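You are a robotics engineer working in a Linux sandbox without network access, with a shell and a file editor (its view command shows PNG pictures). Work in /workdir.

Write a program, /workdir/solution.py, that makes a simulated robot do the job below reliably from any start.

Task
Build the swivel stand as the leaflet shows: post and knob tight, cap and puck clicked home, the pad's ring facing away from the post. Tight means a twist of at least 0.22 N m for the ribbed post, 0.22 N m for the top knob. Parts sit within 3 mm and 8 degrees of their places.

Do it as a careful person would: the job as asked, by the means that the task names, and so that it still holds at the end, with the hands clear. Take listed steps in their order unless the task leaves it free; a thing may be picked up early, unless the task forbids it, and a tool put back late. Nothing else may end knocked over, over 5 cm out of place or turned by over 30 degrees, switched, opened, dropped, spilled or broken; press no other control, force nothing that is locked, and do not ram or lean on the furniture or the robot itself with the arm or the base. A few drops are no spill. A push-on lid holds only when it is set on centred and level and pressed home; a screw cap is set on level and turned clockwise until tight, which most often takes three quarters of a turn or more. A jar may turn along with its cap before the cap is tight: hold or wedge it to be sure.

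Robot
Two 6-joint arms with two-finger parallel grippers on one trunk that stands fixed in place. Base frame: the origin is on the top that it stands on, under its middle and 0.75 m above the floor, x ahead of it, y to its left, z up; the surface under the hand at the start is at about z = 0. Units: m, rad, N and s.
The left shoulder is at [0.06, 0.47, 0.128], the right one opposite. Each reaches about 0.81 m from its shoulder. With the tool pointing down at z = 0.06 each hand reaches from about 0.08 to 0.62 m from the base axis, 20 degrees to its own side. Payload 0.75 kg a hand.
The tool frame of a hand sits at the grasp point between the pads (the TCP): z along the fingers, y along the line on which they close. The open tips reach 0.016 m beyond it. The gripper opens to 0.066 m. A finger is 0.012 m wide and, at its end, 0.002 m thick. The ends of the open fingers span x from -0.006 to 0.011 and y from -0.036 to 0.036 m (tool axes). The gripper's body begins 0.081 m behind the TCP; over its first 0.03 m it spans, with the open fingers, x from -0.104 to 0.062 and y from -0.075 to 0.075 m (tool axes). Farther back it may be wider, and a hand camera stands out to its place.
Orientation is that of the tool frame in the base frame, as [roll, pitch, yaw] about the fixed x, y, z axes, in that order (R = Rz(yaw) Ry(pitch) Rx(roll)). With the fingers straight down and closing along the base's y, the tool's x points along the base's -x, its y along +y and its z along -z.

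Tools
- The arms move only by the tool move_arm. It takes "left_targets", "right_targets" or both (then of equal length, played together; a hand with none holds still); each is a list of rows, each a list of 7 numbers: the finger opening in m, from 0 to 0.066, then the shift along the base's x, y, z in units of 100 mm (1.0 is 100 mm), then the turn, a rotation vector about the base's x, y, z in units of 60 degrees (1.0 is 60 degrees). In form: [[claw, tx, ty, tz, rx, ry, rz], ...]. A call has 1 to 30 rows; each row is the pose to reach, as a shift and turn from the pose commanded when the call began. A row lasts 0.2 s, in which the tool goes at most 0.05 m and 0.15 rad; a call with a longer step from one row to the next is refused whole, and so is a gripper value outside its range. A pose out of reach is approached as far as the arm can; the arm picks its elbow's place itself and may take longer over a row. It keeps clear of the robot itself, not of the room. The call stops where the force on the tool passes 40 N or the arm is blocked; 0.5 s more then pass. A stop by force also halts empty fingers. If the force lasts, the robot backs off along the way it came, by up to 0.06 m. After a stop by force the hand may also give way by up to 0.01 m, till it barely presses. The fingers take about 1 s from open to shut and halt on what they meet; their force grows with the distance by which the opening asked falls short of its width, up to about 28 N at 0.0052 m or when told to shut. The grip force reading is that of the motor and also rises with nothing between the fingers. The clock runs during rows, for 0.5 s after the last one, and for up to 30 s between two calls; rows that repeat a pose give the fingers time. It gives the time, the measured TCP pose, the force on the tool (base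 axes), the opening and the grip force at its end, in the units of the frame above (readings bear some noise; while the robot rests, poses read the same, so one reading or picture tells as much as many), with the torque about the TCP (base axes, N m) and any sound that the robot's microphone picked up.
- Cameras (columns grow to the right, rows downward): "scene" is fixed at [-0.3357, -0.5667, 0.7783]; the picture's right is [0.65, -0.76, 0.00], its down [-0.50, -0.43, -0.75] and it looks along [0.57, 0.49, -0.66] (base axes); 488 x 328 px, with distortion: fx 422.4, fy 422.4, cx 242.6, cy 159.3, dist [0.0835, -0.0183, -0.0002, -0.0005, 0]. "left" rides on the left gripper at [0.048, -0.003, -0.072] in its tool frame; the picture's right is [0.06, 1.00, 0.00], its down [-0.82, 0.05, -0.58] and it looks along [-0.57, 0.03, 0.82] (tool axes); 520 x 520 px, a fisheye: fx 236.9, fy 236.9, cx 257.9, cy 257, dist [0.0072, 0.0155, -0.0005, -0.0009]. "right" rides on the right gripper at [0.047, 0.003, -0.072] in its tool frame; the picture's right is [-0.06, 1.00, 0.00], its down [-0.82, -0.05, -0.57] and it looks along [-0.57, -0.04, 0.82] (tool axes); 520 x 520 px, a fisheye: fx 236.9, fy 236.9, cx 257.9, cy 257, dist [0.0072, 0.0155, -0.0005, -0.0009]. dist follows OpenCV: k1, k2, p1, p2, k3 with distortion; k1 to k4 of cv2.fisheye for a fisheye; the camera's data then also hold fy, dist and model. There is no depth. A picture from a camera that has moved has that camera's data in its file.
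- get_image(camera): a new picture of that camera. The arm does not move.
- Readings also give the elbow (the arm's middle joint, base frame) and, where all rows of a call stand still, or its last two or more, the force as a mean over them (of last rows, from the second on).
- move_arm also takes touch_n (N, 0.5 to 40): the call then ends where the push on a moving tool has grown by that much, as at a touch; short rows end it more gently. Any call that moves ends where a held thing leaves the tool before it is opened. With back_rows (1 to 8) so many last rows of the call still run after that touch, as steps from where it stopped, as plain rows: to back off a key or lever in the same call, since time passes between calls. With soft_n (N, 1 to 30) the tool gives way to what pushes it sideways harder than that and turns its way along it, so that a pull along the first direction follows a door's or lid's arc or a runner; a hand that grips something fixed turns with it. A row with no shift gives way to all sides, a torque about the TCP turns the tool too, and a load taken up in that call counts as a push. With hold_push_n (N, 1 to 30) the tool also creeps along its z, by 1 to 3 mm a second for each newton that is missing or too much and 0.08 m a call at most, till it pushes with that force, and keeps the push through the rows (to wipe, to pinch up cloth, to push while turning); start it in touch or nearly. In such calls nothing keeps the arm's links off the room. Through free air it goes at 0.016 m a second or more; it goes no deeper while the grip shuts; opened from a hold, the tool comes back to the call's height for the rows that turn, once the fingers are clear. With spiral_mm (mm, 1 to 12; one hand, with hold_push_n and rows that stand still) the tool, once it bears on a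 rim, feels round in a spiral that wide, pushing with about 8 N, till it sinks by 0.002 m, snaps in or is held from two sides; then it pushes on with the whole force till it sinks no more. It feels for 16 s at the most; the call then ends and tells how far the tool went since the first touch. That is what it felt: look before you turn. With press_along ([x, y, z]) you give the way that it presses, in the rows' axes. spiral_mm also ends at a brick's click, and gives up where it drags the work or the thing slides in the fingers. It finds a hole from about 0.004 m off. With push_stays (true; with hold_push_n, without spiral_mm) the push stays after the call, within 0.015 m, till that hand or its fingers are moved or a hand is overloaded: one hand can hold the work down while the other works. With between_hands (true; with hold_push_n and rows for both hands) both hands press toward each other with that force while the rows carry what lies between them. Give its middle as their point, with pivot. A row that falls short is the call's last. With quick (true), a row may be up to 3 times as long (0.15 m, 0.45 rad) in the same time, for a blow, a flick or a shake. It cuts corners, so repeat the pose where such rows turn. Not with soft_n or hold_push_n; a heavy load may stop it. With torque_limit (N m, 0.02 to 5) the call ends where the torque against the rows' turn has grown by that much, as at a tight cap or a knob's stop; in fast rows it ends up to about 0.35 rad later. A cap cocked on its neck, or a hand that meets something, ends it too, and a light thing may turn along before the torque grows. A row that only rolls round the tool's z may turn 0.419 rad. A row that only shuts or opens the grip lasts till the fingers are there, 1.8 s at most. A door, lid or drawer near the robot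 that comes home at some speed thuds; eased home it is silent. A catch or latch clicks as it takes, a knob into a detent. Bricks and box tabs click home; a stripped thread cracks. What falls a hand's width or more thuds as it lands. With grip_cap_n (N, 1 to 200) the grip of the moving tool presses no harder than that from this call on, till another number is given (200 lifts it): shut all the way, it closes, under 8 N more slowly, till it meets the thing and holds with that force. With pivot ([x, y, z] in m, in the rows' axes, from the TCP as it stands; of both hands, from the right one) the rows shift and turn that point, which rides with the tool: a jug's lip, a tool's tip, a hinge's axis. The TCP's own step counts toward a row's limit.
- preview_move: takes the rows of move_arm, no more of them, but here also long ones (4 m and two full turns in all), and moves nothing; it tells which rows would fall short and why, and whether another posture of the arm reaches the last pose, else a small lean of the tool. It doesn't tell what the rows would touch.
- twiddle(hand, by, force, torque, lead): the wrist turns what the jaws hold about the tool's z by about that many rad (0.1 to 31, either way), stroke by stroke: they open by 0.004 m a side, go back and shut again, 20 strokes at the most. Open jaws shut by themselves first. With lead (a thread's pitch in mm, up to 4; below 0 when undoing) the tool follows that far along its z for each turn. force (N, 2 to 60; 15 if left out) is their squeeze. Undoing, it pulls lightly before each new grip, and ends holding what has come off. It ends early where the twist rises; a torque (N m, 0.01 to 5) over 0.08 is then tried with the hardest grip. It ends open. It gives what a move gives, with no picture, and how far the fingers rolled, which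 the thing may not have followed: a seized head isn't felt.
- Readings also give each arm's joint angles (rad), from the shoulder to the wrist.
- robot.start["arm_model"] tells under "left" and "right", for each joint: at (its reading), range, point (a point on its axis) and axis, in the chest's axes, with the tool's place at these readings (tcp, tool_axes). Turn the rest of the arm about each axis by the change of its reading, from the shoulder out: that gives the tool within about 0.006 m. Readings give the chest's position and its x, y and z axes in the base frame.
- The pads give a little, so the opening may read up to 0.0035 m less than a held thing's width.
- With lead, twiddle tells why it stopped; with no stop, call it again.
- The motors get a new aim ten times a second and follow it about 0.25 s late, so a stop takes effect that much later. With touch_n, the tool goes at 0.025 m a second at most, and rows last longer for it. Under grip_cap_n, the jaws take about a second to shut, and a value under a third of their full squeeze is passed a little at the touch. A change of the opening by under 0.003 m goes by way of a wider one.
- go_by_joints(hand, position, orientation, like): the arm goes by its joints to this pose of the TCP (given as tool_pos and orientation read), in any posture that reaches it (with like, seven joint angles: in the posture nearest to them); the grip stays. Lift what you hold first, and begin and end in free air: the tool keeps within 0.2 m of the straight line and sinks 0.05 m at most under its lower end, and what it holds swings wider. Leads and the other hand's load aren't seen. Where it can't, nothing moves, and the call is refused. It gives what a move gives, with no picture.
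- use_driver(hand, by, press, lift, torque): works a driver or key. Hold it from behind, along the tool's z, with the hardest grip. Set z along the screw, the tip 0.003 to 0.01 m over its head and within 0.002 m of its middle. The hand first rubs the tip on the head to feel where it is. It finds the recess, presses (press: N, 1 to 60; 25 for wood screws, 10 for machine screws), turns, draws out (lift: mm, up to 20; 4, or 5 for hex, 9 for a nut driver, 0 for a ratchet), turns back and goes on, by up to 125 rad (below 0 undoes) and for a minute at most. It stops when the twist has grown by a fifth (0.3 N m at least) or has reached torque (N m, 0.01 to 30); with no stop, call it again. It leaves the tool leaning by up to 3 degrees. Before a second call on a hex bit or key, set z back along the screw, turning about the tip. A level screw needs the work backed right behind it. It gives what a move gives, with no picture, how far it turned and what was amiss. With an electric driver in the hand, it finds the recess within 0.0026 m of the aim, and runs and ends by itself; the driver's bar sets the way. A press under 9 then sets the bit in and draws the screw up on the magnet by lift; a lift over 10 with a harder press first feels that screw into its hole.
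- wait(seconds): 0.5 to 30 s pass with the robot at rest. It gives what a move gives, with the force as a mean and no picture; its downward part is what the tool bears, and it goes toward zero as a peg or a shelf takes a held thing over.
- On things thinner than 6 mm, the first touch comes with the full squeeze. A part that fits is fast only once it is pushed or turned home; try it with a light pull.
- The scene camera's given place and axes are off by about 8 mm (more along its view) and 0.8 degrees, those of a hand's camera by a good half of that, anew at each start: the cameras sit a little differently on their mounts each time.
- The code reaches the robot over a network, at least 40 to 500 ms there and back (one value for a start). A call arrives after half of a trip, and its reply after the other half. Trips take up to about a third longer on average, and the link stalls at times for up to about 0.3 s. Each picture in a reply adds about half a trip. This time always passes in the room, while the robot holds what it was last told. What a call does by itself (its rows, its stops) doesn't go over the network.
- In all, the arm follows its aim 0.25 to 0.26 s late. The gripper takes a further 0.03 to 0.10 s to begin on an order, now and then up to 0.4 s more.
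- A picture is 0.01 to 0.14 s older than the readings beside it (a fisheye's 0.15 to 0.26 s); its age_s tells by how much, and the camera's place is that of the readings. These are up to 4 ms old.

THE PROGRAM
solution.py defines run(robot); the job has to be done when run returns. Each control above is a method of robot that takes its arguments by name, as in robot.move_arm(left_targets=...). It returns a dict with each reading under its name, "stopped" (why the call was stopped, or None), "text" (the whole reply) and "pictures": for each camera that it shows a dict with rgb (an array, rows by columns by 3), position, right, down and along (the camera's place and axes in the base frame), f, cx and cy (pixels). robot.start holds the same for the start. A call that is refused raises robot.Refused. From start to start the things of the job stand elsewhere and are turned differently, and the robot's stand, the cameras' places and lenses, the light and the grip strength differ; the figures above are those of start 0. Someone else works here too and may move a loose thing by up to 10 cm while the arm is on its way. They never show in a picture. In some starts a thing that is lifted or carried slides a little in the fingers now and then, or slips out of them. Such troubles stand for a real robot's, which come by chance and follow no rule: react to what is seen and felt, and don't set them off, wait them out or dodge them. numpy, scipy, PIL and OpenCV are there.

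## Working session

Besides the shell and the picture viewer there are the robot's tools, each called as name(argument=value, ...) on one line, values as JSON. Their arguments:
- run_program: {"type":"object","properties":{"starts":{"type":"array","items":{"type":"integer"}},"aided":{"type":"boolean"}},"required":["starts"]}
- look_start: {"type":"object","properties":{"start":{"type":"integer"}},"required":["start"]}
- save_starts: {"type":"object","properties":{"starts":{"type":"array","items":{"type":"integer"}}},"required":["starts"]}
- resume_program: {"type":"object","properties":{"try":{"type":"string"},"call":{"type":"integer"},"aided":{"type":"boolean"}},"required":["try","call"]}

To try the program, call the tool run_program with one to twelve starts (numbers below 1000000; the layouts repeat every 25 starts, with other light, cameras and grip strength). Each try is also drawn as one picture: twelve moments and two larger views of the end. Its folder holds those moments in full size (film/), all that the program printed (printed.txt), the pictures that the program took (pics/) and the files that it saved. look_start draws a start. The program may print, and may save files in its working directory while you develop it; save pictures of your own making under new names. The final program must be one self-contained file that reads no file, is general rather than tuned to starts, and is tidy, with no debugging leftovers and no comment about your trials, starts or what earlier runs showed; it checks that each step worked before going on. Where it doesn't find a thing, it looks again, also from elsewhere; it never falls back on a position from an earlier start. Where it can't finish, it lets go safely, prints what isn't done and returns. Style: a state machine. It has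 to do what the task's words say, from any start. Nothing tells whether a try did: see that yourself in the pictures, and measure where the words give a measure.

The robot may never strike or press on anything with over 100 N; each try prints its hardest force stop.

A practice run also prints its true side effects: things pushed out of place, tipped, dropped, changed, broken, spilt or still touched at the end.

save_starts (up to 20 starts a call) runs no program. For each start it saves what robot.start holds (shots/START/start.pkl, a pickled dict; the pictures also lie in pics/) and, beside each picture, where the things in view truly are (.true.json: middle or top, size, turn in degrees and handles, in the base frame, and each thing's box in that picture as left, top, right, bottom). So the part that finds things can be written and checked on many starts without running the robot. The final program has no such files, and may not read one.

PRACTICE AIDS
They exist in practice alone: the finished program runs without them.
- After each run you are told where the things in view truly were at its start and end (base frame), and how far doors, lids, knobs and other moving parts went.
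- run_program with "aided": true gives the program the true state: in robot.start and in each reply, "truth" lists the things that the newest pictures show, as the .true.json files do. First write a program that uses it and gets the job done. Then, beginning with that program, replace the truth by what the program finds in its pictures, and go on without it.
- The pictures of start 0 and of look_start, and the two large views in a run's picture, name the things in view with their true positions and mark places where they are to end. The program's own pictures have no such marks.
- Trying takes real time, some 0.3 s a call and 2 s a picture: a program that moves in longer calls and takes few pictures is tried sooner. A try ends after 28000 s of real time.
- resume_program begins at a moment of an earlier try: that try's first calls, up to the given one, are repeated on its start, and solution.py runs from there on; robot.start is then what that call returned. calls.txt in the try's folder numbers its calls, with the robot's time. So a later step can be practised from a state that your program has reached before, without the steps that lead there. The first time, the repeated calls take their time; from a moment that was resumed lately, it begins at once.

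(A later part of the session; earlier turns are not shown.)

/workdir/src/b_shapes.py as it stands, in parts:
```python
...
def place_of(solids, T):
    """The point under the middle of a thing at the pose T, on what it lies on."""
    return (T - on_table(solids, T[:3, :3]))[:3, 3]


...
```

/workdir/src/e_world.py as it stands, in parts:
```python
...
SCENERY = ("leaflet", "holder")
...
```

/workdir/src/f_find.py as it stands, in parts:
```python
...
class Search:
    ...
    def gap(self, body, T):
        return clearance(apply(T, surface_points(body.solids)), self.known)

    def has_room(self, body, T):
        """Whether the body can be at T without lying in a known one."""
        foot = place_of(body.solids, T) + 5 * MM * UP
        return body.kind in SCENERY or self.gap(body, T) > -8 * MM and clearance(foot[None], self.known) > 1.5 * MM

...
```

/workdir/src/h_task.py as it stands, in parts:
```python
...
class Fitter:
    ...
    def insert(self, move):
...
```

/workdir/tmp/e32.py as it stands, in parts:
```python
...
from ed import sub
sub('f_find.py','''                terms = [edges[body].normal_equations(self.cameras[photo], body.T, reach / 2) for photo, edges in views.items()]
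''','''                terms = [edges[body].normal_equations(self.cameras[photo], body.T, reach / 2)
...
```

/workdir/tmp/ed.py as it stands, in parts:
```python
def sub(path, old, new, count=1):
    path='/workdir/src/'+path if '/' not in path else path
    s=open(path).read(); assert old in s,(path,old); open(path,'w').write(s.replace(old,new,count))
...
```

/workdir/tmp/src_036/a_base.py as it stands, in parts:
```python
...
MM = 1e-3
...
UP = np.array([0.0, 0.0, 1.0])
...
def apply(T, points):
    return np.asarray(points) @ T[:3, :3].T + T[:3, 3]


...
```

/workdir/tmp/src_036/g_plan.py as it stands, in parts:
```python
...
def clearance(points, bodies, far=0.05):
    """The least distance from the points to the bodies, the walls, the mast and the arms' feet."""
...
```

View /workdir/tmp/a.png

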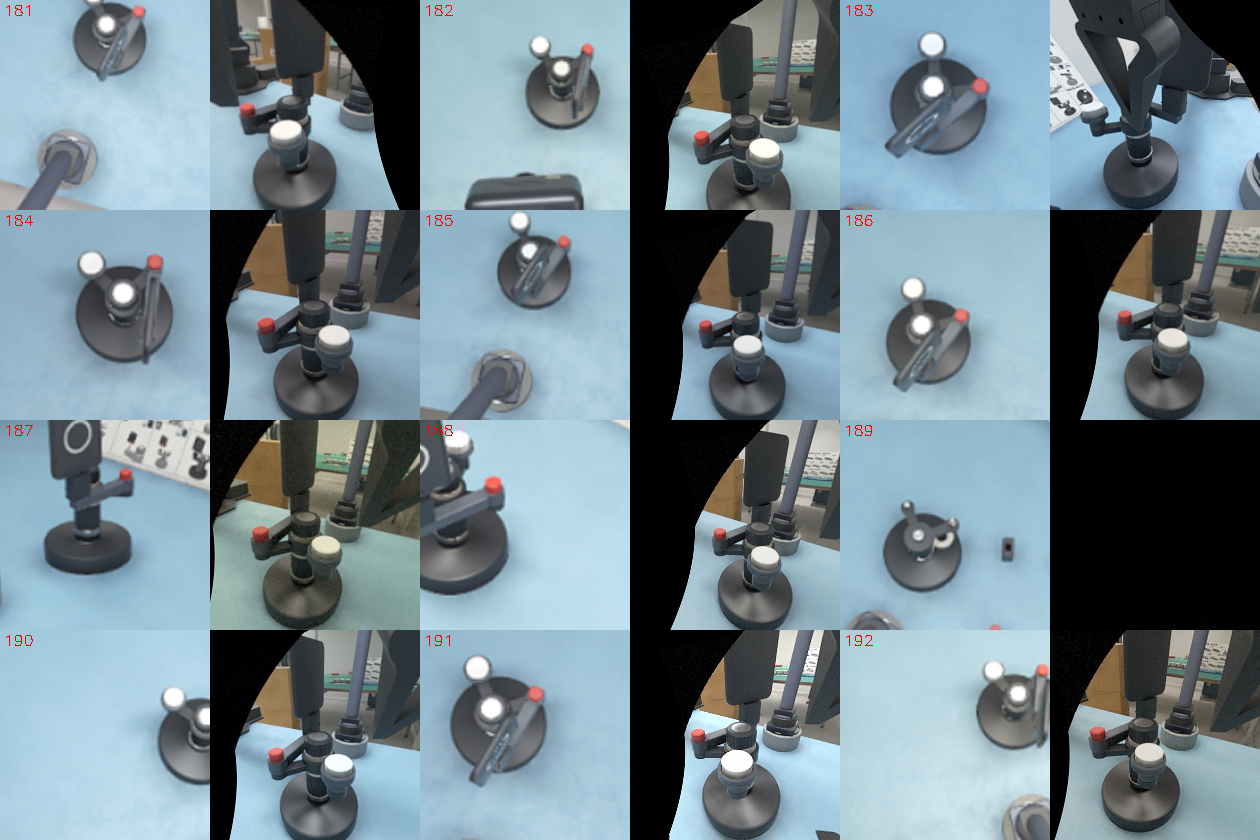

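```bash
cd /workdir && cat src/b_shapes.py; sed -n 1,140p src/c_vision.py
```

```text
# ---------------------------------------------------------------- shapes of the parts

TABLE, DARK, DARK_SIDE, WHITE, WHITE_SIDE, STEEL, STEEL_SIDE, RED, RED_SIDE, CREAM, CREAM_SIDE = range(11)
# Colours relative to that of the table top.
COLOURS = np.array([[0.85, 0.85, 0.85], [0.45, 0.32, 0.27], [0.15, 0.13, 0.12], [1.9, 1.35, 1.1],
                    [1.0, 0.75, 0.6], [1.25, 0.89, 0.74], [0.7, 0.65, 0.62], [1.4, 0.25, 0.2],
                    [0.7, 0.15, 0.13], [1.6, 1.1, 0.85], [1.2, 0.85, 0.7]])
OCTAGON = np.array([[1, 0], [0, 1], [0.70711, 0.70711], [0.70711, -0.70711]])


@dataclass(eq=False)
class Solid:
    """A rounded rectangle (a circle if half equals corner) drawn out along z, maybe with a hole."""
    half: np.ndarray
    corner: float
    low: float
    high: float
    paint: int
    frame: np.ndarray
    hole: "Solid" = None
    outlines: str = "top foot sides"

    def moved(self, T):
        return replace(self, frame=T @ self.frame, hole=self.hole and self.hole.moved(T))

    def span(self, origin, rays):
        """Where rays (own frame) enter and leave, and whether they enter by an end face."""
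        rays = np.where(abs(rays) < 1e-9, 1e-9, rays)
        a, b = (self.low - origin[2]) / rays[:, 2], (self.high - origin[2]) / rays[:, 2]
        if self.half.max() <= self.corner:
            square = rays[:, 0] ** 2 + rays[:, 1] ** 2
            middle = -(rays[:, :2] @ origin[:2]) / square
            under = middle ** 2 - (origin[:2] @ origin[:2] - self.corner ** 2) / square
            chord = np.sign(under) * np.sqrt(abs(under))
            near, far = middle - chord, middle + chord
        else:
            reach = abs(OCTAGON) @ (self.half - self.corner) + self.corner
            speed = rays[:, :2] @ OCTAGON.T + 1e-12
            middle, chord = -(OCTAGON @ origin[:2]) / speed, reach / abs(speed)
            near, far = (middle - chord).max(1), (middle + chord).min(1)
        ends = np.minimum(a, b)
        return np.maximum(near, ends), np.minimum(far, np.maximum(a, b)), ends > near

    def cast(self, origin, rays):
        """Depth (inf for a miss) and paint of the first surface that each ray meets."""
        near, far, on_end = self.span(origin, rays)
        if self.hole:
            enter, leave, _ = self.hole.span(origin, rays)
            inside = (enter <= near + 1e-7) & (leave > near)
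            on_floor = origin[2] + leave * rays[:, 2] < self.hole.low + 1e-6
            near, on_end = np.where(inside, leave + 1e-7, near), np.where(inside, on_floor, on_end)
        return np.where((near < far) & (near > 0), near, np.inf), np.where(on_end, self.paint, self.paint + 1)

    def distance(self, points):
        """Distance of points (own frame) from the surface, below zero inside."""
        d = abs(points[:, :2]) - (self.half - self.corner)
        side = norm(np.maximum(d, 0)) + np.minimum(d.max(1), 0) - self.corner
        end = np.maximum(self.low - points[:, 2], points[:, 2] - self.high)
        return np.hypot(np.maximum(side, 0), np.maximum(end, 0)) + np.minimum(np.maximum(side, end), 0)

    def rim(self, step):
        """Points round the outline as (corner x, corner y, angle of the normal)."""
        if self.half.max() <= self.corner:
            count = int(np.clip(2 * np.pi * self.corner / step, 12, 110))
            return np.c_[np.zeros((count, 2)), np.arange(count) * 2 * np.pi / count]
        rows = []
        for k, (x, y) in enumerate(((1, 0), (0, 1), (-1, 0), (0, -1))):
            count = int(np.clip(2 * self.half[1 - k % 2] / step, 3, 30))
            rows += [(x or t, y or t, k * np.pi / 2) for t in (2 * np.arange(count) + 1) / count - 1]
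        return np.array(rows)

    def marks(self, eye, step):
        """Points on the outlines seen from eye, as rim() plus (share of the height, is upright)."""
        rim, rows = self.rim(step), [np.zeros((0, 5))]
        for name, level in (("foot", 0.0), ("top", 1.0)):
            if name in self.outlines:
                rows.append(np.c_[rim, np.full(len(rim), level), np.zeros(len(rim))])
        if "sides" in self.outlines:
            signs = np.array([[1, 1], [-1, 1], [-1, -1], [1, -1]])
            towards = signs * (self.half - self.corner) - eye[:2]
            ahead = np.arctan2(-eye[1], -eye[0])
            bearing = wrap(np.arctan2(towards[:, 1], towards[:, 0]) - ahead)
            spread = np.arcsin(np.minimum(1, self.corner / norm(towards)))
            count = int(np.clip((self.high - self.low) * norm(eye[:2]) / norm(eye) / step, 1, 16))
            for side in (1, -1):
                k = np.argmax(side * bearing + spread)
                angle = ahead + bearing[k] + side * (spread[k] + np.pi / 2)
                rows.append(np.array([(*signs[k], angle, (i + 0.5) / count, 1) for i in range(count)]))
        return np.vstack(rows)

    def points(self, marks):
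        """Places and tangents of marks in the part's frame."""
        c, s = np.cos(marks[:, 2]), np.sin(marks[:, 2])
        places = np.c_[marks[:, :2] * (self.half - self.corner) + self.corner * np.c_[c, s],
                       self.low + marks[:, 3] * (self.high - self.low)]
        tangents = np.where(marks[:, 4:] > 0, UP, np.c_[-s, c, 0 * c])
        return apply(self.frame, places), tangents @ self.frame[:3, :3].T


def box(half, corner, low, high, paint, at=(0, 0), yaw=0, hole=None, outlines="top foot sides", frame=None):
    """A solid from sizes in mm and degrees; hole is (half, corner, floor)."""
    frame = pose((at[0] * MM, at[1] * MM, 0), rz(yaw * DEG)) if frame is None else frame
    if hole:
        hole = box(*hole, high, paint, frame=frame, outlines="top foot" if hole[2] <= 0 else "top")
    return Solid(np.array(half) * MM, corner * MM, low * MM, high * MM, paint, frame, hole, outlines)


def disc(radius, low, high, paint, bore=None, floor=None, **more):
    hole = bore and ((bore, bore), bore, low if floor is None else floor)
    return box((radius, radius), radius, low, high, paint, hole=hole, **more)


def corners(solids):
    return np.vstack([apply(s.frame, list(itertools.product(*np.c_[-s.half, s.half], (s.low, s.high))))
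                      for s in solids])


def on_table(solids, R):
    """The pose in which a thing, turned by R, rests on the table with its middle over the origin."""
    boxes = corners(solids).reshape(-1, 8, 3) @ R.T
    middle = np.average(boxes.mean(1), axis=0, weights=[s.half.prod() * (s.high - s.low) for s in solids])
    return pose(-np.r_[middle[:2], min(0, boxes[..., 2].min())], R)


def place_of(solids, T):
    """The point under the middle of a thing at the pose T, on what it lies on."""
    return (T - on_table(solids, T[:3, :3]))[:3, 3]


POCKETS = [38.2 * rz(a * DEG)[:2, 0] for a in (45, 135, 225, 315)]
ROUND_PIN, SQUARE_PIN, LINK_PIN = np.array([36.0, 42.0]), np.array([44.3, -36.0]), np.array([-89.3, 0.0])
SHAPES = {
    "plate": [disc(65.9, 0, 4.2, DARK), disc(61.5, 4.2, 7.6, DARK, outlines="top"),
              disc(10.7, 7.6, 44.8, DARK), disc(3.2, 44.8, 59.4, STEEL)]
             + [disc(16.3, 7.6, 10.8, DARK, bore=15.1, at=at, outlines="top") for at in POCKETS],
    "slug": [disc(13.65, 0.2, 13, STEEL)],
    "cover": [disc(65.4, 0, 19.6, DARK), disc(20.0, 24, 33.8, DARK, bore=11.5, outlines="top")],
    "trim": [disc(21.0, 0.5, 7.2, STEEL, bore=11.4)],
    "post": [disc(19.4, 0, 39.5, DARK), disc(8.8, 39.5, 71.6, STEEL), disc(3.3, 71.6, 85.4, STEEL)],
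    "glide": [disc(19.5, 0.2, 7.25, WHITE, bore=9.35)],
    "collar": [disc(23.8, 0, 17.25, DARK, bore=9.35), disc(4.0, 9.1, 21.8, STEEL, at=ROUND_PIN),
               box((4.9, 4.9), 0.5, 9.1, 24, STEEL, at=SQUARE_PIN), disc(2.7, 24, 32.5, STEEL, at=SQUARE_PIN)]
              + [disc(10.9, 0, 9.1, DARK, at=at) for at in (ROUND_PIN, SQUARE_PIN)]
              + [box((17, 7.9), 0, 0, 9.1, DARK, at=0.65 * at, yaw=np.arctan2(at[1], at[0]) / DEG)
                 for at in (ROUND_PIN, SQUARE_PIN)],
    "knob": [disc(19.0, 0, 17.3, DARK), disc(12.15, 17, 19.75, STEEL, outlines="top")],
    "cradle": [disc(17.85, 16.9, 25.2, DARK, bore=14.0, floor=21.5), disc(10.5, 0, 16.9, DARK)],
    "link": [box((10.7, 10.6), 7.8, 0, 15.3, DARK, hole=((5.15, 5.15), 0, 0)),
             box((44.5, 8.65), 1, 0.4, 15.1, DARK, at=(-54.8, 0)),
             box((4.5, 4.4), 0.5, 15.1, 26, STEEL, at=LINK_PIN)],
    "puck": [disc(13.9, 0, 11.3, WHITE)],
    "cap": [disc(8.8, 0, 10.1, RED)],
    "socket": [box((15.9, 9.95), 3.3, 0, 35.75, DARK, hole=((6.85, 4.9), 0, 14))],
    "pad": [box((42.2, 50.4), 9.5, -3.75, 3.75, DARK, frame=pose((0, 0, 0.0722), rx(np.pi / 2))),
            disc(23.3, 3.7, 3.9, WHITE, bore=19.4, frame=pose((0, 0, 0.076), rx(np.pi / 2)), outlines="top"),
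            box((4.9, 3.1), 0, 10, 22, DARK), box((3.3, 1.2), 0, 0.4, 10, DARK)],
    "holder": [box((49.5, 21.5), 0, 0, 3, CREAM), box((32, 8.5), 0, 3, 27, CREAM, outlines="")],
    "leaflet": [box((94, 210), 0, 0, 3, CREAM),
                box((2, 210), 0, 0, 303, CREAM, frame=pose((-0.09, 0, 0), ry(28.5 * DEG)), outlines="")],
}
# How a dropped part may come to lie: tilted about y after a turn about z, in degrees.
TOPPLED = {"slug": [(90, 0)], "puck": [(90, 0)], "post": [(90, 0)], "cap": [(90, 0)], "socket": [(90, 0), (90, 90)],
           "knob": [(88, 0), (180, 0)], "cradle": [(66, 0), (180, 0)]}
# Parts whose ends have the same outline; only the underside has a hole that is wider than this (mm, along y).
HOLE_WIDTHS = {"cap": 3.2, "socket": 8.2}


# ---------------------------------------------------------------- hand cameras

# Corners of a finger's outline in the tool frame, for the finger at +y with the gripper shut.
FINGER = np.array([[19.58, 27.51, -41.62], [8.69, 0.2, 16.09], [-1.31, -0.14, 15.26], [-30.49, 8.08, -63.94],
                   [-18.64, 7.22, -45.38], [-20.05, 8.39, -74.71]]) * MM
FINGER_EDGES = ((0, 1, 0.4, 0.95, 16), (1, 2, 0.15, 0.85, 6), (2, 3, 0.03, 0.85, 20), (4, 5, 0.5, 0.85, 6))
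FINGER_COVER = np.array([[11.5, -1.5, 18], [-2, -1.7, 16], [-30, 6, -64], [-20, 6, -75], [20, 80, -75],
                         [33, 80, -38], [25, 19, -33]]) * MM
NO_MATCH = (0.45, None)  # A match is a score and a pose.


def score_of(match):
    return match[0]


@dataclass(eq=False)
class Body:
    """A rigid thing: its solids, and its pose on its parent (the table, another body or an arm)."""
    kind: str
    solids: list
    local: np.ndarray
    parent: object = None
    slot: slice = None
    missed: bool = False
    dropped: bool = False
    hunch: tuple = NO_MATCH

    def rests_on(self, other):
        """Whether it is the other body or is carried by it."""
        return self is other or isinstance(self.parent, Body) and self.parent.rests_on(other)

    @property
    def T(self):
        return self.parent.T @ self.local if self.parent else self.local

    @cached_property
    def corners(self):
        return corners(self.solids)

    def effect(self):
        return adjoint(self.T)

    def correct(self, step):
        self.local = self.local @ pose(step[:3], turn(step[3:]))


class Lens:
    """A fisheye lens."""

    def __init__(self, picture):
        self.f, self.centre = picture["f"], np.array([picture["cx"], picture["cy"]])
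        self.angle = np.linspace(0, 2.0, 801)
        self.radius = self.f * self.angle * np.polyval([*picture["dist"][::-1], 1], self.angle ** 2)

    def project(self, points):
        off_axis = np.maximum(norm(points[..., :2]), 1e-12)
        radius = np.interp(np.arctan2(off_axis, points[..., 2]), self.angle, self.radius)
        return self.centre + points[..., :2] * (radius / off_axis)[..., None]

    def rays(self, pixels):
        offset = pixels - self.centre
        angle = np.interp(norm(offset), self.radius, self.angle)[..., None]
        return np.concatenate([unit(offset) * np.sin(angle), np.cos(angle)], -1)


def sample(image, pixels, how=cv2.INTER_LINEAR):
    """The image's values at pixels of any array shape."""
    flat = pixels.reshape(-1, 2).astype(np.float32)
    grid = np.zeros((len(flat) // 256 + 1, 256, 2), np.float32)
    grid.reshape(-1, 2)[:len(flat)] = flat
    values = cv2.remap(image, grid, None, how).reshape(-1, *image.shape[2:])
    return values[:len(flat)].reshape(*pixels.shape[:-1], *image.shape[2:])


def finger_points(corners, opening, side):
    return (corners + [0, opening / 2, 0]) * [1, side, 1]


def find_mount(picture, given, opening):
    """The camera's true pose in the tool frame, from where the fingers' outlines lie in its picture."""
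    lens, blue = Lens(picture), picture["rgb"][..., 2].astype(np.float32)
    points, tangents = [], []
    for side in (1, -1):
        corners = finger_points(FINGER, opening, side)
        for a, b, first, last, count in FINGER_EDGES:
            points += [corners[a] + t * (corners[b] - corners[a]) for t in np.linspace(first, last, count)]
            tangents += [side * (corners[b] - corners[a])] * count
    points, tangents = np.array(points), np.array(tangents)

    def outline(twist, shift=0.0):
        return lens.project(apply(inverse(nudged(given, twist)), points + shift))

    twist, prior = np.zeros(6), np.diag(1 / np.repeat([4 * MM, 0.006], 3) ** 2)
    outward = unit(outline(twist, 1e-3 * tangents) - outline(twist))[:, ::-1] * [-1, 1]
    shifts = np.array(list(itertools.product(np.arange(-14, 15) * MM, repeat=3)))
    pixels, soft = outline(twist, -shifts[:, None]), cv2.GaussianBlur(np.minimum(blue, 120), (0, 0), 2)
    twist[:3] = shifts[(sample(soft, pixels + 3 * outward) - sample(soft, pixels - 3 * outward)).sum(1).argmax()]
    sharp = cv2.GaussianBlur(blue, (0, 0), 0.7)
    for reach in (10, 6, 3, 2):
        track = outline(twist)[:, None] + np.arange(-reach, reach + 0.01, 0.25)[:, None] * outward[:, None]
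        slope = sample(sharp, track + 0.75 * outward[:, None]) - sample(sharp, track - 0.75 * outward[:, None])
        found = track[np.arange(len(track)), slope.argmax(1)]
        for _ in range(6):
            errors = ((outline(twist) - found) * outward).sum(1) / 0.4
            J = np.array([((outline(twist + d) - outline(twist)) * outward).sum(1) / 0.4e-6 for d in np.eye(6) * 1e-6])
            weighted = J * (slope.max(1) > 20) / (1 + errors ** 2)
            twist = twist - np.linalg.solve(weighted @ J.T + prior, weighted @ errors + prior @ twist)
    return nudged(given, twist)


def free_view(lens, mount, opening, shape):
    """Which pixels of a hand's camera show the room and not the hand itself."""
    rows, columns = np.indices(shape)
    off_centre = np.hypot(columns - lens.centre[0], rows - lens.centre[1]) / lens.f
    free = ((off_centre < 1.135) & (rows < 445 - 0.0011 * (columns - lens.centre[0]) ** 2)).astype(np.uint8)
    free[:3] = free[:, :3] = free[:, -3:] = 0
    for side in (1, -1):
        corners = apply(inverse(mount), finger_points(FINGER_COVER, opening, side))
        outline = np.linspace(corners, np.roll(corners, -1, 0), 12, axis=1).reshape(-1, 3)
        cv2.fillPoly(free, [lens.project(outline).round().astype(np.int32)], 0)
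    return free


def against_table(rgb, free):
    """Colours relative to that of the table, which is the bluest large thing in view whatever the colour cast.
    Blue that is cut off by glare is restored from the green."""
    seen = rgb[::3, ::3][free[::3, ::3] > 0] + 1
    seen = seen[seen[:, 1] >= 0.45 * np.percentile(seen[:, 1], 90)]
    hue = seen[:, 1] / seen[:, 0]
    table = seen[hue >= 0.89 * np.percentile(hue, 88)]
    uncut = table[table[:, 2] <= max(245, table[:, 2].min())]
    restored = np.maximum(rgb[..., 2], rgb[..., 1] * np.median(uncut[:, 2] / uncut[:, 1]))
    rgb[..., 2] = np.where(rgb[..., 2] > 245, restored, rgb[..., 2])
    return rgb / (np.percentile(table[:, 1], 60) * np.median(uncut / uncut[:, 1:2], axis=0))


class Photo:
    """A hand camera's picture, in colours relative to the table's, and where it is free of the hands."""
```

```bash
cd /workdir && sed -n 140,310p src/c_vision.py; sed -n 60,250p src/e_world.py
```

```text
    """A hand camera's picture, in colours relative to the table's, and where it is free of the hands."""

    def __init__(self, rgb, arm):
        self.arm, self.q, self.lens = arm, arm.q, arm.lens
        self.rgb = rgb  # DEV
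        self.free = free_view(arm.lens, arm.mount, arm.width, rgb.shape[:2])
        self.colour = cv2.GaussianBlur(against_table(rgb.astype(np.float32), self.free), (0, 0), 0.6)

    @property
    def camera(self):
        return self.arm.true_pose(self.q) @ self.arm.mount

    @cached_property
    def clutter(self):
        """How surely (0 to 1) each pixel shows something other than the bare table."""
        red, _, blue = cv2.split(self.colour)
        bare = ((red < 1.2 * blue) & (red > 0.7 * blue) & (blue > 0.6) & (self.free > 0)).astype(np.float32)
        weight = cv2.blur(bare, (61, 61))
        red, blue = (c * (weight + 0.02) / (cv2.blur(c * bare, (61, 61)) + 0.02) for c in (red, blue))
        return np.clip(np.maximum((red / (blue + 0.01) - 1.1) / 0.13, (0.56 - blue) / 0.14), 0, 1)

    def blank_out(self, points):
        """Leave out what a convex thing with these points covers."""
        sights = unit(apply(inverse(self.camera), points))
        pixels = self.lens.project(sights[sights[:, 2] > 0.1]).round().astype(np.int32)
        if len(pixels) > 2:
            outline = [cv2.convexHull(pixels)]
            cv2.polylines(cv2.fillPoly(self.free, outline, 0), outline, True, 0, 3)

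    def shows(self, pixels):
        return sample(self.free, pixels, cv2.INTER_NEAREST) > 0

    def shows_plainly(self, bodies):
        points = np.vstack([apply(inverse(self.camera) @ body.T, body.corners) for body in bodies])
        return (self.shows(self.lens.project(points)) & (norm(points) < 0.45)).mean() > 0.6


def cast(bodies, origin, rays):
    """Depth, paint and solid number of what each ray meets first among the bodies."""
    depth, paint, number = np.full(len(rays), np.inf), np.zeros(len(rays), int), np.zeros(len(rays), int)
    for k, (body, solid) in enumerate(((b, s) for b in bodies for s in b.solids), 1):
        T = body.T @ solid.frame
        middle = T[:3, 3] + T[:3, 2] * (solid.low + solid.high) / 2 - origin
        bound = solid.half @ solid.half + (solid.high - solid.low) ** 2 / 4
        near = np.flatnonzero((rays @ middle) ** 2 > middle @ middle - bound)
        if len(near):
            d, p = solid.cast((origin - T[:3, 3]) @ T[:3, :3], rays[near] @ T[:3, :3])
            if abs(body.T[2, 2]) < 0.6:
                p = 2 * solid.paint + 1 - p  # A body that lies has its sides lit and its ends in the shade.
            first = d < depth[near]
            depth[near[first]], paint[near[first]], number[near[first]] = d[first], p[first], k
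    return depth, paint, number


@dataclass
class Edges:
    """Points of a body's outline, each with the plane through the camera in which it was seen."""
    points: np.ndarray
    planes: np.ndarray
    weights: np.ndarray
    expected: float
    codes: np.ndarray = None  # DEV

    def errors(self, camera, T):
        """In pixels."""
        return (unit(apply(inverse(camera) @ T, self.points)) * self.planes).sum(1)

    def matched(self, camera, T, within):
        """The weight of the points within so many pixels; close up, where bevels show, more is allowed."""
        nearness = np.maximum(1, 0.15 / norm(apply(inverse(camera) @ T, self.points)))
        return self.weights @ (abs(self.errors(camera, T)) < within * nearness)

    def normal_equations(self, camera, T, scale):
        """Robust least squares for a twist of the body; scale is the error (pixels) still trusted."""
        levers = self.points @ T[:3, :3].T
        sights = levers + T[:3, 3] - camera[:3, 3]
        pull = self.planes @ camera[:3, :3].T / norm(sights)[:, None]
        errors = (sights * pull).sum(1)
        J = np.hstack([pull, cross(levers, pull)])
        weighted = J.T * (self.weights / (1 + (errors / scale) ** 2) ** 2 / max(scale, 0.8) ** 2)
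        return weighted @ J, weighted @ errors

    def bias(self, camera, T, focal):
        """Covariance of the error in the pose that blur and glare cause, however many points there are."""
        points = apply(T, self.points)
        sight, radius = points.mean(0) - camera[:3, 3], norm(points - points.mean(0)).mean() + MM
        pixel = norm(sight) / focal
        C = np.diag(np.repeat([0.2 * pixel, 0.3 * pixel / radius], 3) ** 2)
        C[:3, :3] += np.outer(sight, sight) * (0.4 * pixel / radius) ** 2
        return C


def agreement(views, bodies, within=1.0, least=10.0):
    """The share of the bodies' outline that was seen where it is expected; nan if too little is in view.
    Views are the edges found in each of some photos."""
    matched = [sum(edges[body].matched(photo.camera, body.T, within) for body in bodies)
               for photo, edges in views.items()]
    expected = np.array([sum(edges[body].expected for body in bodies) for edges in views.values()])
    if expected.sum() < least:
        return np.nan
    return np.sqrt(expected) @ (matched / np.maximum(expected, 6.0)) / (np.sqrt(expected).sum() + 1e-9)


def find_edges(photo, wanted, bodies, reach):
    """Look for the outlines of the wanted bodies up to reach pixels from where they are expected."""
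    camera = photo.camera
    eye, lens, rows = camera[:3, 3], photo.lens, []
    codes = []  # DEV
    for k, body in enumerate(wanted):
        seen_from = inverse(camera) @ body.T
        for solid in body.solids:
            local_eye = apply(inverse(body.T @ solid.frame), eye)
            for shape in filter(None, (solid, solid.hole)):
                marks = shape.marks(local_eye, 3.5 * norm(local_eye - UP * solid.high) / lens.f)
                places, tangents = shape.points(marks)
                rows.append(np.c_[places, apply(seen_from, places), tangents @ seen_from[:3, :3].T,
                                  np.full(len(marks), k)])
                codes.append(np.c_[marks, np.full((len(marks), 2), [body.solids.index(solid), shape is not solid])])  # DEV
    rows = np.vstack(rows)
    codes = np.vstack(codes)[photo.shows(lens.project(rows[:, 3:6]))]  # DEV
    rows = rows[photo.shows(lens.project(rows[:, 3:6]))]
    pixels = lens.project(rows[:, 3:6])
    along = unit(lens.project(rows[:, 3:6] + 1e-4 * rows[:, 6:9]) - pixels)
    across = along[:, ::-1] * [1, -1]

    flanks = lens.rays(np.vstack([pixels - 0.7 * across, pixels + 0.7 * across])) @ camera[:3, :3].T
    depth, paint, number = (a.reshape(2, -1) for a in cast(bodies, eye, flanks))
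    distance = norm(rows[:, 3:6])
    keep = (paint[0] != paint[1]) & (depth.min(0) > distance * 0.96 - 2 * MM) & (depth.min(0) < distance + 4 * MM)
    keep |= (number[0] != number[1]) & (abs(depth.min(0) - distance) < 2 * MM) & (depth.max(0) > distance + 1.5 * MM)
    shade = np.where(depth[0] < depth[1], -0.1, 0.1)[keep, None]
    rows, pixels, along, across, paint = rows[keep], pixels[keep], along[keep], across[keep], paint[:, keep]
    codes = codes[keep]  # DEV
    contrast = np.where((paint[0] == paint[1])[:, None], shade, COLOURS[paint[1]] - COLOURS[paint[0]])
    worth = np.clip(norm(contrast) / 0.8, 0.25, 1) * np.where(paint.sum(0) == STEEL_SIDE + TABLE, 0.3, 1)

    offsets = np.arange(-reach - 1, reach + 1.01, 0.5)
    track = pixels[:, None] + offsets[:, None] * across[:, None]
    profile = sum(sample(photo.colour, track + d * along[:, None], cv2.INTER_CUBIC) for d in (-1, 0, 1)) / 3
    slope = profile[:, 2:] - profile[:, :-2]
    strength = norm(slope)
    # A shadow may turn the contrast round within one paint, and leave only the hue to tell a thing from the table.
    either_way = 0.7 * np.equal(*(paint + 1) // 2)[:, None]
    hue = (np.sign(paint[1]) - np.sign(paint[0]))[:, None] * (slope @ (0.7, 0, -0.7))
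    as_expected = np.maximum((slope * unit(contrast)[:, None]).sum(2), hue)
    right_way = np.clip(2.5 * as_expected / (strength + 1e-9), either_way, 1)
    before, at, after = strength[:, :-2], strength[:, 1:-1], strength[:, 2:]
    merit = (np.sqrt(at) * right_way[:, 1:-1] * np.exp(-0.7 * (offsets[2:-2] / reach) ** 2)
             * ((at >= before) & (at > after) & (at > 0.012) & photo.shows(track[:, 2:-2])))
    best = np.arange(len(rows)), merit.argmax(1)
    bend = np.minimum(before[best] - 2 * at[best] + after[best], -1e-9)
    offset = offsets[2:-2][best[1]] + np.clip(0.25 * (before[best] - after[best]) / bend, -0.5, 0.5)
    found = pixels + offset[:, None] * across
    planes = cross(lens.rays(found - along / 2), lens.rays(found + along / 2))
    planes /= (planes * lens.rays(found + across)).sum(1)[:, None]
    weights = worth * np.minimum(1, at[best] / (0.06 * worth + 0.01)) * (merit[best] > 0)

    edges = {}
    for k, body in enumerate(wanted):
        own = rows[:, 9] == k
        hit = own & (weights > 0)
        edges[body] = Edges(rows[hit, :3], planes[hit], weights[hit], worth[own].sum())
        edges[body].codes = codes[hit]  # DEV
    return edges
    cut = np.bincount(labels[cv2.erode(photo.free, np.ones((5, 5), np.uint8)) == 0], minlength=count) > 0
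    camera, rays = photo.camera, photo.lens.rays(middles)
    places = ground(camera, rays, 7 * MM)
    distance = norm(places - camera[:3, 3])
    size = stats[:, 2:4].max(1) * distance / photo.lens.f
    dark = np.bincount(labels.ravel(), photo.colour[..., 0].ravel()) < 0.85 * stats[:, 4]
    good = (~cut & (size > 0.016) & (size < 0.058) & (stats[:, 4] > 0.4 * stats[:, 2] * stats[:, 3])
            & (distance < 1.8 * camera[2, 3]) & on_free_table(places))
    return rays[good], np.where(dark, 15 * MM, 9 * MM)[good, None]


class World:
    """The bodies, and one Kalman filter over their poses and the arms' errors."""

    def __init__(self, arms):
        self.arms, self.bodies, self.nodes, self.P, self.last_view = arms, [], [], np.zeros((0, 0)), {}
        for arm in arms:
            self.reset(arm, ARM_PRIOR)

    def reset(self, node, sigma):
        if node not in self.nodes:
            node.slot = slice(len(self.P), len(self.P) + len(sigma))
            self.nodes, self.P = self.nodes + [node], np.pad(self.P, (0, len(sigma)))
        self.P[node.slot], self.P[:, node.slot] = 0, 0
        self.loosen(node, sigma)

    def loosen(self, node, sigma):
        self.P[node.slot, node.slot] += covariance(node, sigma)

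    def group(self, body):
        return [other for other in self.bodies if other.rests_on(body)]

    def lumped(self, body):
        """The body and what it carries, as one."""
        solids = [solid.moved(inverse(body.T) @ other.T) for other in self.group(body) for solid in other.solids]
        return Body(body.kind, solids, body.T, dropped=body.dropped)

    def without(self, bodies):
        return [other for other in self.bodies if not any(other.rests_on(body) for body in bodies)]

    def put(self, body, parent, local, sigma):
        body.parent, body.local = parent, local
        body.missed, body.hunch, body.dropped = False, NO_MATCH, body.dropped and not parent
        if body not in self.bodies:
            self.bodies.append(body)
        self.reset(body, sigma)

    def missed(self):
        return [body for body in self.bodies if body.missed]

    def dropped(self):
        return [body for body in self.bodies if body.dropped]

    def lose(self, body):
        """The body is to be sought on the table; till it is found, the hands keep clear of where it was."""
        fall = body.T[2, 3] if isinstance(body.parent, Arm) else 0
        if body.kind != "plate" and (body.parent or is_tilted(body.T)):
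            body.dropped = True
        self.put(body, None, shifted(body.T, -fall * UP), spread(4, 4))
        body.missed = True

    def effect(self, node, *posture):
        """The twist of a node, about the base's origin, for each of the filter's unknowns."""
        J = self.effect(node.parent) if node.parent else np.zeros((6, len(self.P)))
        J[:, node.slot] = node.effect(*posture)
        return J

    def correct(self, step):
        for node in self.nodes:
            node.correct(step[node.slot])

    def step(self, H, g, gone):
        """One Gauss-Newton step of an update that has already gone some way from the prior."""
        step = -np.linalg.solve(np.eye(len(g)) + self.P @ H, self.P @ g + gone)
        self.correct(step)
        return gone + step

    def calibrate(self, photos):
        """Find the arms' errors roughly, so that blobs seen in several photos fall on the same spots."""
        blobs = [small_blobs(photo) for photo in photos]
        source = np.repeat(np.arange(len(photos)), [len(rays) for rays, _ in blobs])
        gone = np.zeros(len(self.P))
        for scale in np.geomspace(30 * MM, 5 * MM, 24):
            places, J = [], []
            for photo, (rays, heights) in zip(photos, blobs):
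                camera, effect = photo.camera, self.effect(photo.arm, photo.q)
                for place in ground(camera, rays, heights):
                    sight = place - camera[:3, 3]
                    places.append(place[:2])
                    J.append(np.c_[np.eye(2), -sight[:2] / sight[2]] @ np.c_[np.eye(3), -skew(place)] @ effect)
            places, J = np.array(places), np.array(J)
            pairs = (source[:, None] != source) / (1 + (norm(places[:, None] - places) / scale) ** 2) ** 3
            pairs /= np.sqrt(np.outer(1 + pairs.sum(1), 1 + pairs.sum(1))) * (scale / 7) ** 2
            coupling = np.diag(pairs.sum(1)) - pairs
            H = sum(J[:, k].T @ coupling @ J[:, k] for k in (0, 1))
            gone = self.step(H, sum(J[:, k].T @ coupling @ places[:, k] for k in (0, 1)), gone)
        self.P = np.linalg.solve(np.eye(len(H)) + self.P @ H / 16, self.P)

    def forget(self, slot, kept, C):
        """Keep only a share of what is known of some unknowns, whose covariance is C when nothing is."""
        self.P[slot] *= kept
        self.P[:, slot] *= kept
        self.P[slot, slot] += C * (1 - kept ** 2)

    def wander(self, photo):
        """The part of an arm's error that hangs on its posture is forgotten as the arm moves on."""
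        arm = photo.arm
        kept = 0.97 * np.exp(-norm(photo.q - self.last_view.get(arm, np.inf)) / 0.4)
        self.forget(slice(arm.slot.start + 6, arm.slot.start + 12), kept, np.diag(DRIFT ** 2))
        arm.correct(np.r_[np.zeros(6), (kept - 1) * arm.drift, np.zeros(6)])
        self.last_view[arm] = photo.q

    def rattle(self, body, seat, play, kept=0.8):
        """The body may have moved within its play about its seat."""
        self.forget(body.slot, kept, covariance(body, play))
        body.local = nudged(seat, kept * twist_between(seat, body.local))

    def align(self, photos, doubtful):
        """Move everything onto the edges of the bodies not in doubt; gives the way gone, its weight and the views."""
        gone, present = np.zeros(len(self.P)), self.without(self.missed())
        for reach in (8, 4, 2):
            views = {photo: find_edges(photo, present, present, reach) for photo in photos}
            for _ in range(3):
                H, g = self.evidence(views, self.without(doubtful + self.missed()), reach / 2)
                gone = self.step(H, g, gone)
        return gone, H, views

    def absorb(self, photos, guesses=None, doubted=None):
        """Update everything from photos of one moment; gives the agreement of each body together with what it
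        carries. Guesses are further poses to try for bodies that are doubted or don't look as expected."""
        for photo in photos:
            self.wander(photo)
        gone, H, views = self.align(photos, [])
        present = [body for body in self.without(self.missed()) if body.kind not in SCENERY]
        plain = [body for body in present if isinstance(body.parent, Arm)
                 or any(photo.shows_plainly(self.group(body)) for photo in photos)]
        guesses = {body: strayed(body) for body in plain} | (guesses or {})
        suspects = [body for body in present if body in guesses and guesses[body][0]
                    and (body is doubted or agreement(views, self.group(body)) < 0.58)]
        if suspects:
            self.correct(-gone)
            gone = self.align(photos, suspects)[0]
            absent = [body for body in suspects if self.refit(photos, body, *guesses[body]) < 0.3]
            self.correct(-gone)
            gone, H, views = self.align(photos, absent)
        self.P = np.linalg.solve(np.eye(len(H)) + self.P @ H, self.P)
        self.P = (self.P + self.P.T) / 2
        seen = {body: agreement(views, self.group(body)) for body in present}
        for body in plain:
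            body.missed = not body.parent and agreement(views, self.group(body), least=20) < 0.25
        trace_photo(views, seen)  # DEV
        return {body: seen.get(body, 0.0) for body in self.bodies}

    def refit(self, photos, body, starts, sigma):
        """Fit a body and what it carries to the photos from each start, and move it if one of them does clearly
        better than its present pose. Gives the best agreement."""
        group, present, fits = self.group(body), body.local, []
        near = [other for other in self.without(self.missed()) if norm(other.T[:2, 3] - body.T[:2, 3]) < 0.15]
        for start in [present] + starts:
            body.local = start
            prior = self.P[body.slot, body.slot] if start is present else covariance(body, sigma)
            gone = np.zeros(6)
            for reach in (10, 5, 2):
                views = {photo: find_edges(photo, group, near, reach) for photo in photos}
                for _ in range(2):
                    H, g = self.evidence(views, group, reach / 2)
                    step = -np.linalg.solve(np.eye(6) + prior @ H[body.slot, body.slot], prior @ g[body.slot] + gone)
                    body.correct(step)
                    gone += step
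            tipped = norm(twist_between(present, body.local)[3:]) * isinstance(body.parent, Arm)
            fits.append((agreement(views, group, least=0) - 0.4 * tipped, body.local))
        score, best = max(fits, key=score_of)
        body.local = present
        if 1 - score > 0.8 * (1 - max(SEEN, fits[0][0])):
            return fits[0][0]
        note("      refit", body.kind, fits[0][0], score, twist_between(present, best) * 1e3)  # DEV
        self.put(body, body.parent, best, sigma / 2)
        return score

    def evidence(self, views, bodies, scale):
        H, g = np.zeros_like(self.P), np.zeros(len(self.P))
        for photo, edges in views.items():
            camera, camera_effect = photo.camera, self.effect(photo.arm, photo.q)
            for body in bodies:
                outline, T = edges[body], body.T
                if len(outline.points) > 5:
                    A = adjoint(pose(-T[:3, 3])) @ (self.effect(body) - camera_effect)
                    own_H, own_g = outline.normal_equations(camera, T, scale)
                    soften = np.linalg.inv(np.eye(6) + own_H @ outline.bias(camera, T, photo.lens.f))
                    H, g = H + A.T @ soften @ own_H @ A, g + A.T @ soften @ own_g
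        return H, g
```

```bash
cd /workdir && export OPENBLAS_NUM_THREADS=1 && cat tmp/ed.py && python - <<'E'
import sys; sys.path.insert(0,'tmp')
from ed import *
sub('f_find.py','''        foot = place_of(body.solids, T) + 5 * MM * UP
        return body.kind in SCENERY or self.gap(body, T) > -8 * MM and clearance(foot[None], self.known) > 1.5 * MM''','''        core = np.array([place_of(body.solids, T) + 5 * MM * UP, apply(T, body.corners).mean(0)])
        return body.kind in SCENERY or self.gap(body, T) > -8 * MM and clearance(core, self.known) > 1.5 * MM''')
E
(python tmp/p3.py 1000:192:237 1004:178:221 1000:564:608 1001:562:600 1003:393:438 > tmp/d1.txt 2>&1 &  python tmp/p3.py 1002:640:688 1006:564:611 1001:465:506 1000:388:404 1003:269:277 > tmp/d2.txt 2>&1; wait); grep -v lean tmp/d1.txt tmp/d2.txt
```

```text
def sub(path, old, new, count=1):
    path='/workdir/src/'+path if '/' not in path else path
    s=open(path).read(); assert old in s,(path,old); open(path,'w').write(s.replace(old,new,count))
def between(path, a, b, new):
    path='/workdir/src/'+path if '/' not in path else path
    s=open(path).read(); i=s.index(a); j=s.index(b,i) if b else len(s); open(path,'w').write(s[:i]+new+s[j:])
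tmp/d1.txt:1000:192:237 slug 18 0.54 [36.81  9.98  9.5 ] 0 13s
tmp/d1.txt:1004:178:221 slug 18 0.64 [ 4.66 34.9   8.64] 9 12s
tmp/d1.txt:1000:564:608 trim 18 0.71 [39.07 -9.84 26.01] 17 8s
tmp/d1.txt:1001:562:600 collar 18 0.2 [ 44.35 -24.89  26.5 ] 0 21s
tmp/d1.txt:1003:393:438 post 18 0.71 [-21.84  38.08  26.5 ] 0 20s
tmp/d2.txt:1002:640:688 knob 23 0.81 [-24.35 -52.67  26.5 ] 180 18s
tmp/d2.txt:1006:564:611 knob 22 0.84 [-17.54 -40.46  26.5 ] 0 20s
tmp/d2.txt:1001:465:506 glide 18 0.91 [-39.94 -19.5   26.5 ] 0 7s
tmp/d2.txt:1000:388:404 slug 9 0.37 [-28.79  15.82   9.5 ] 0 13s
tmp/d2.txt:1003:269:277 post 6 0.37 [ 14.29 -48.03  26.5 ] 90 19s
```

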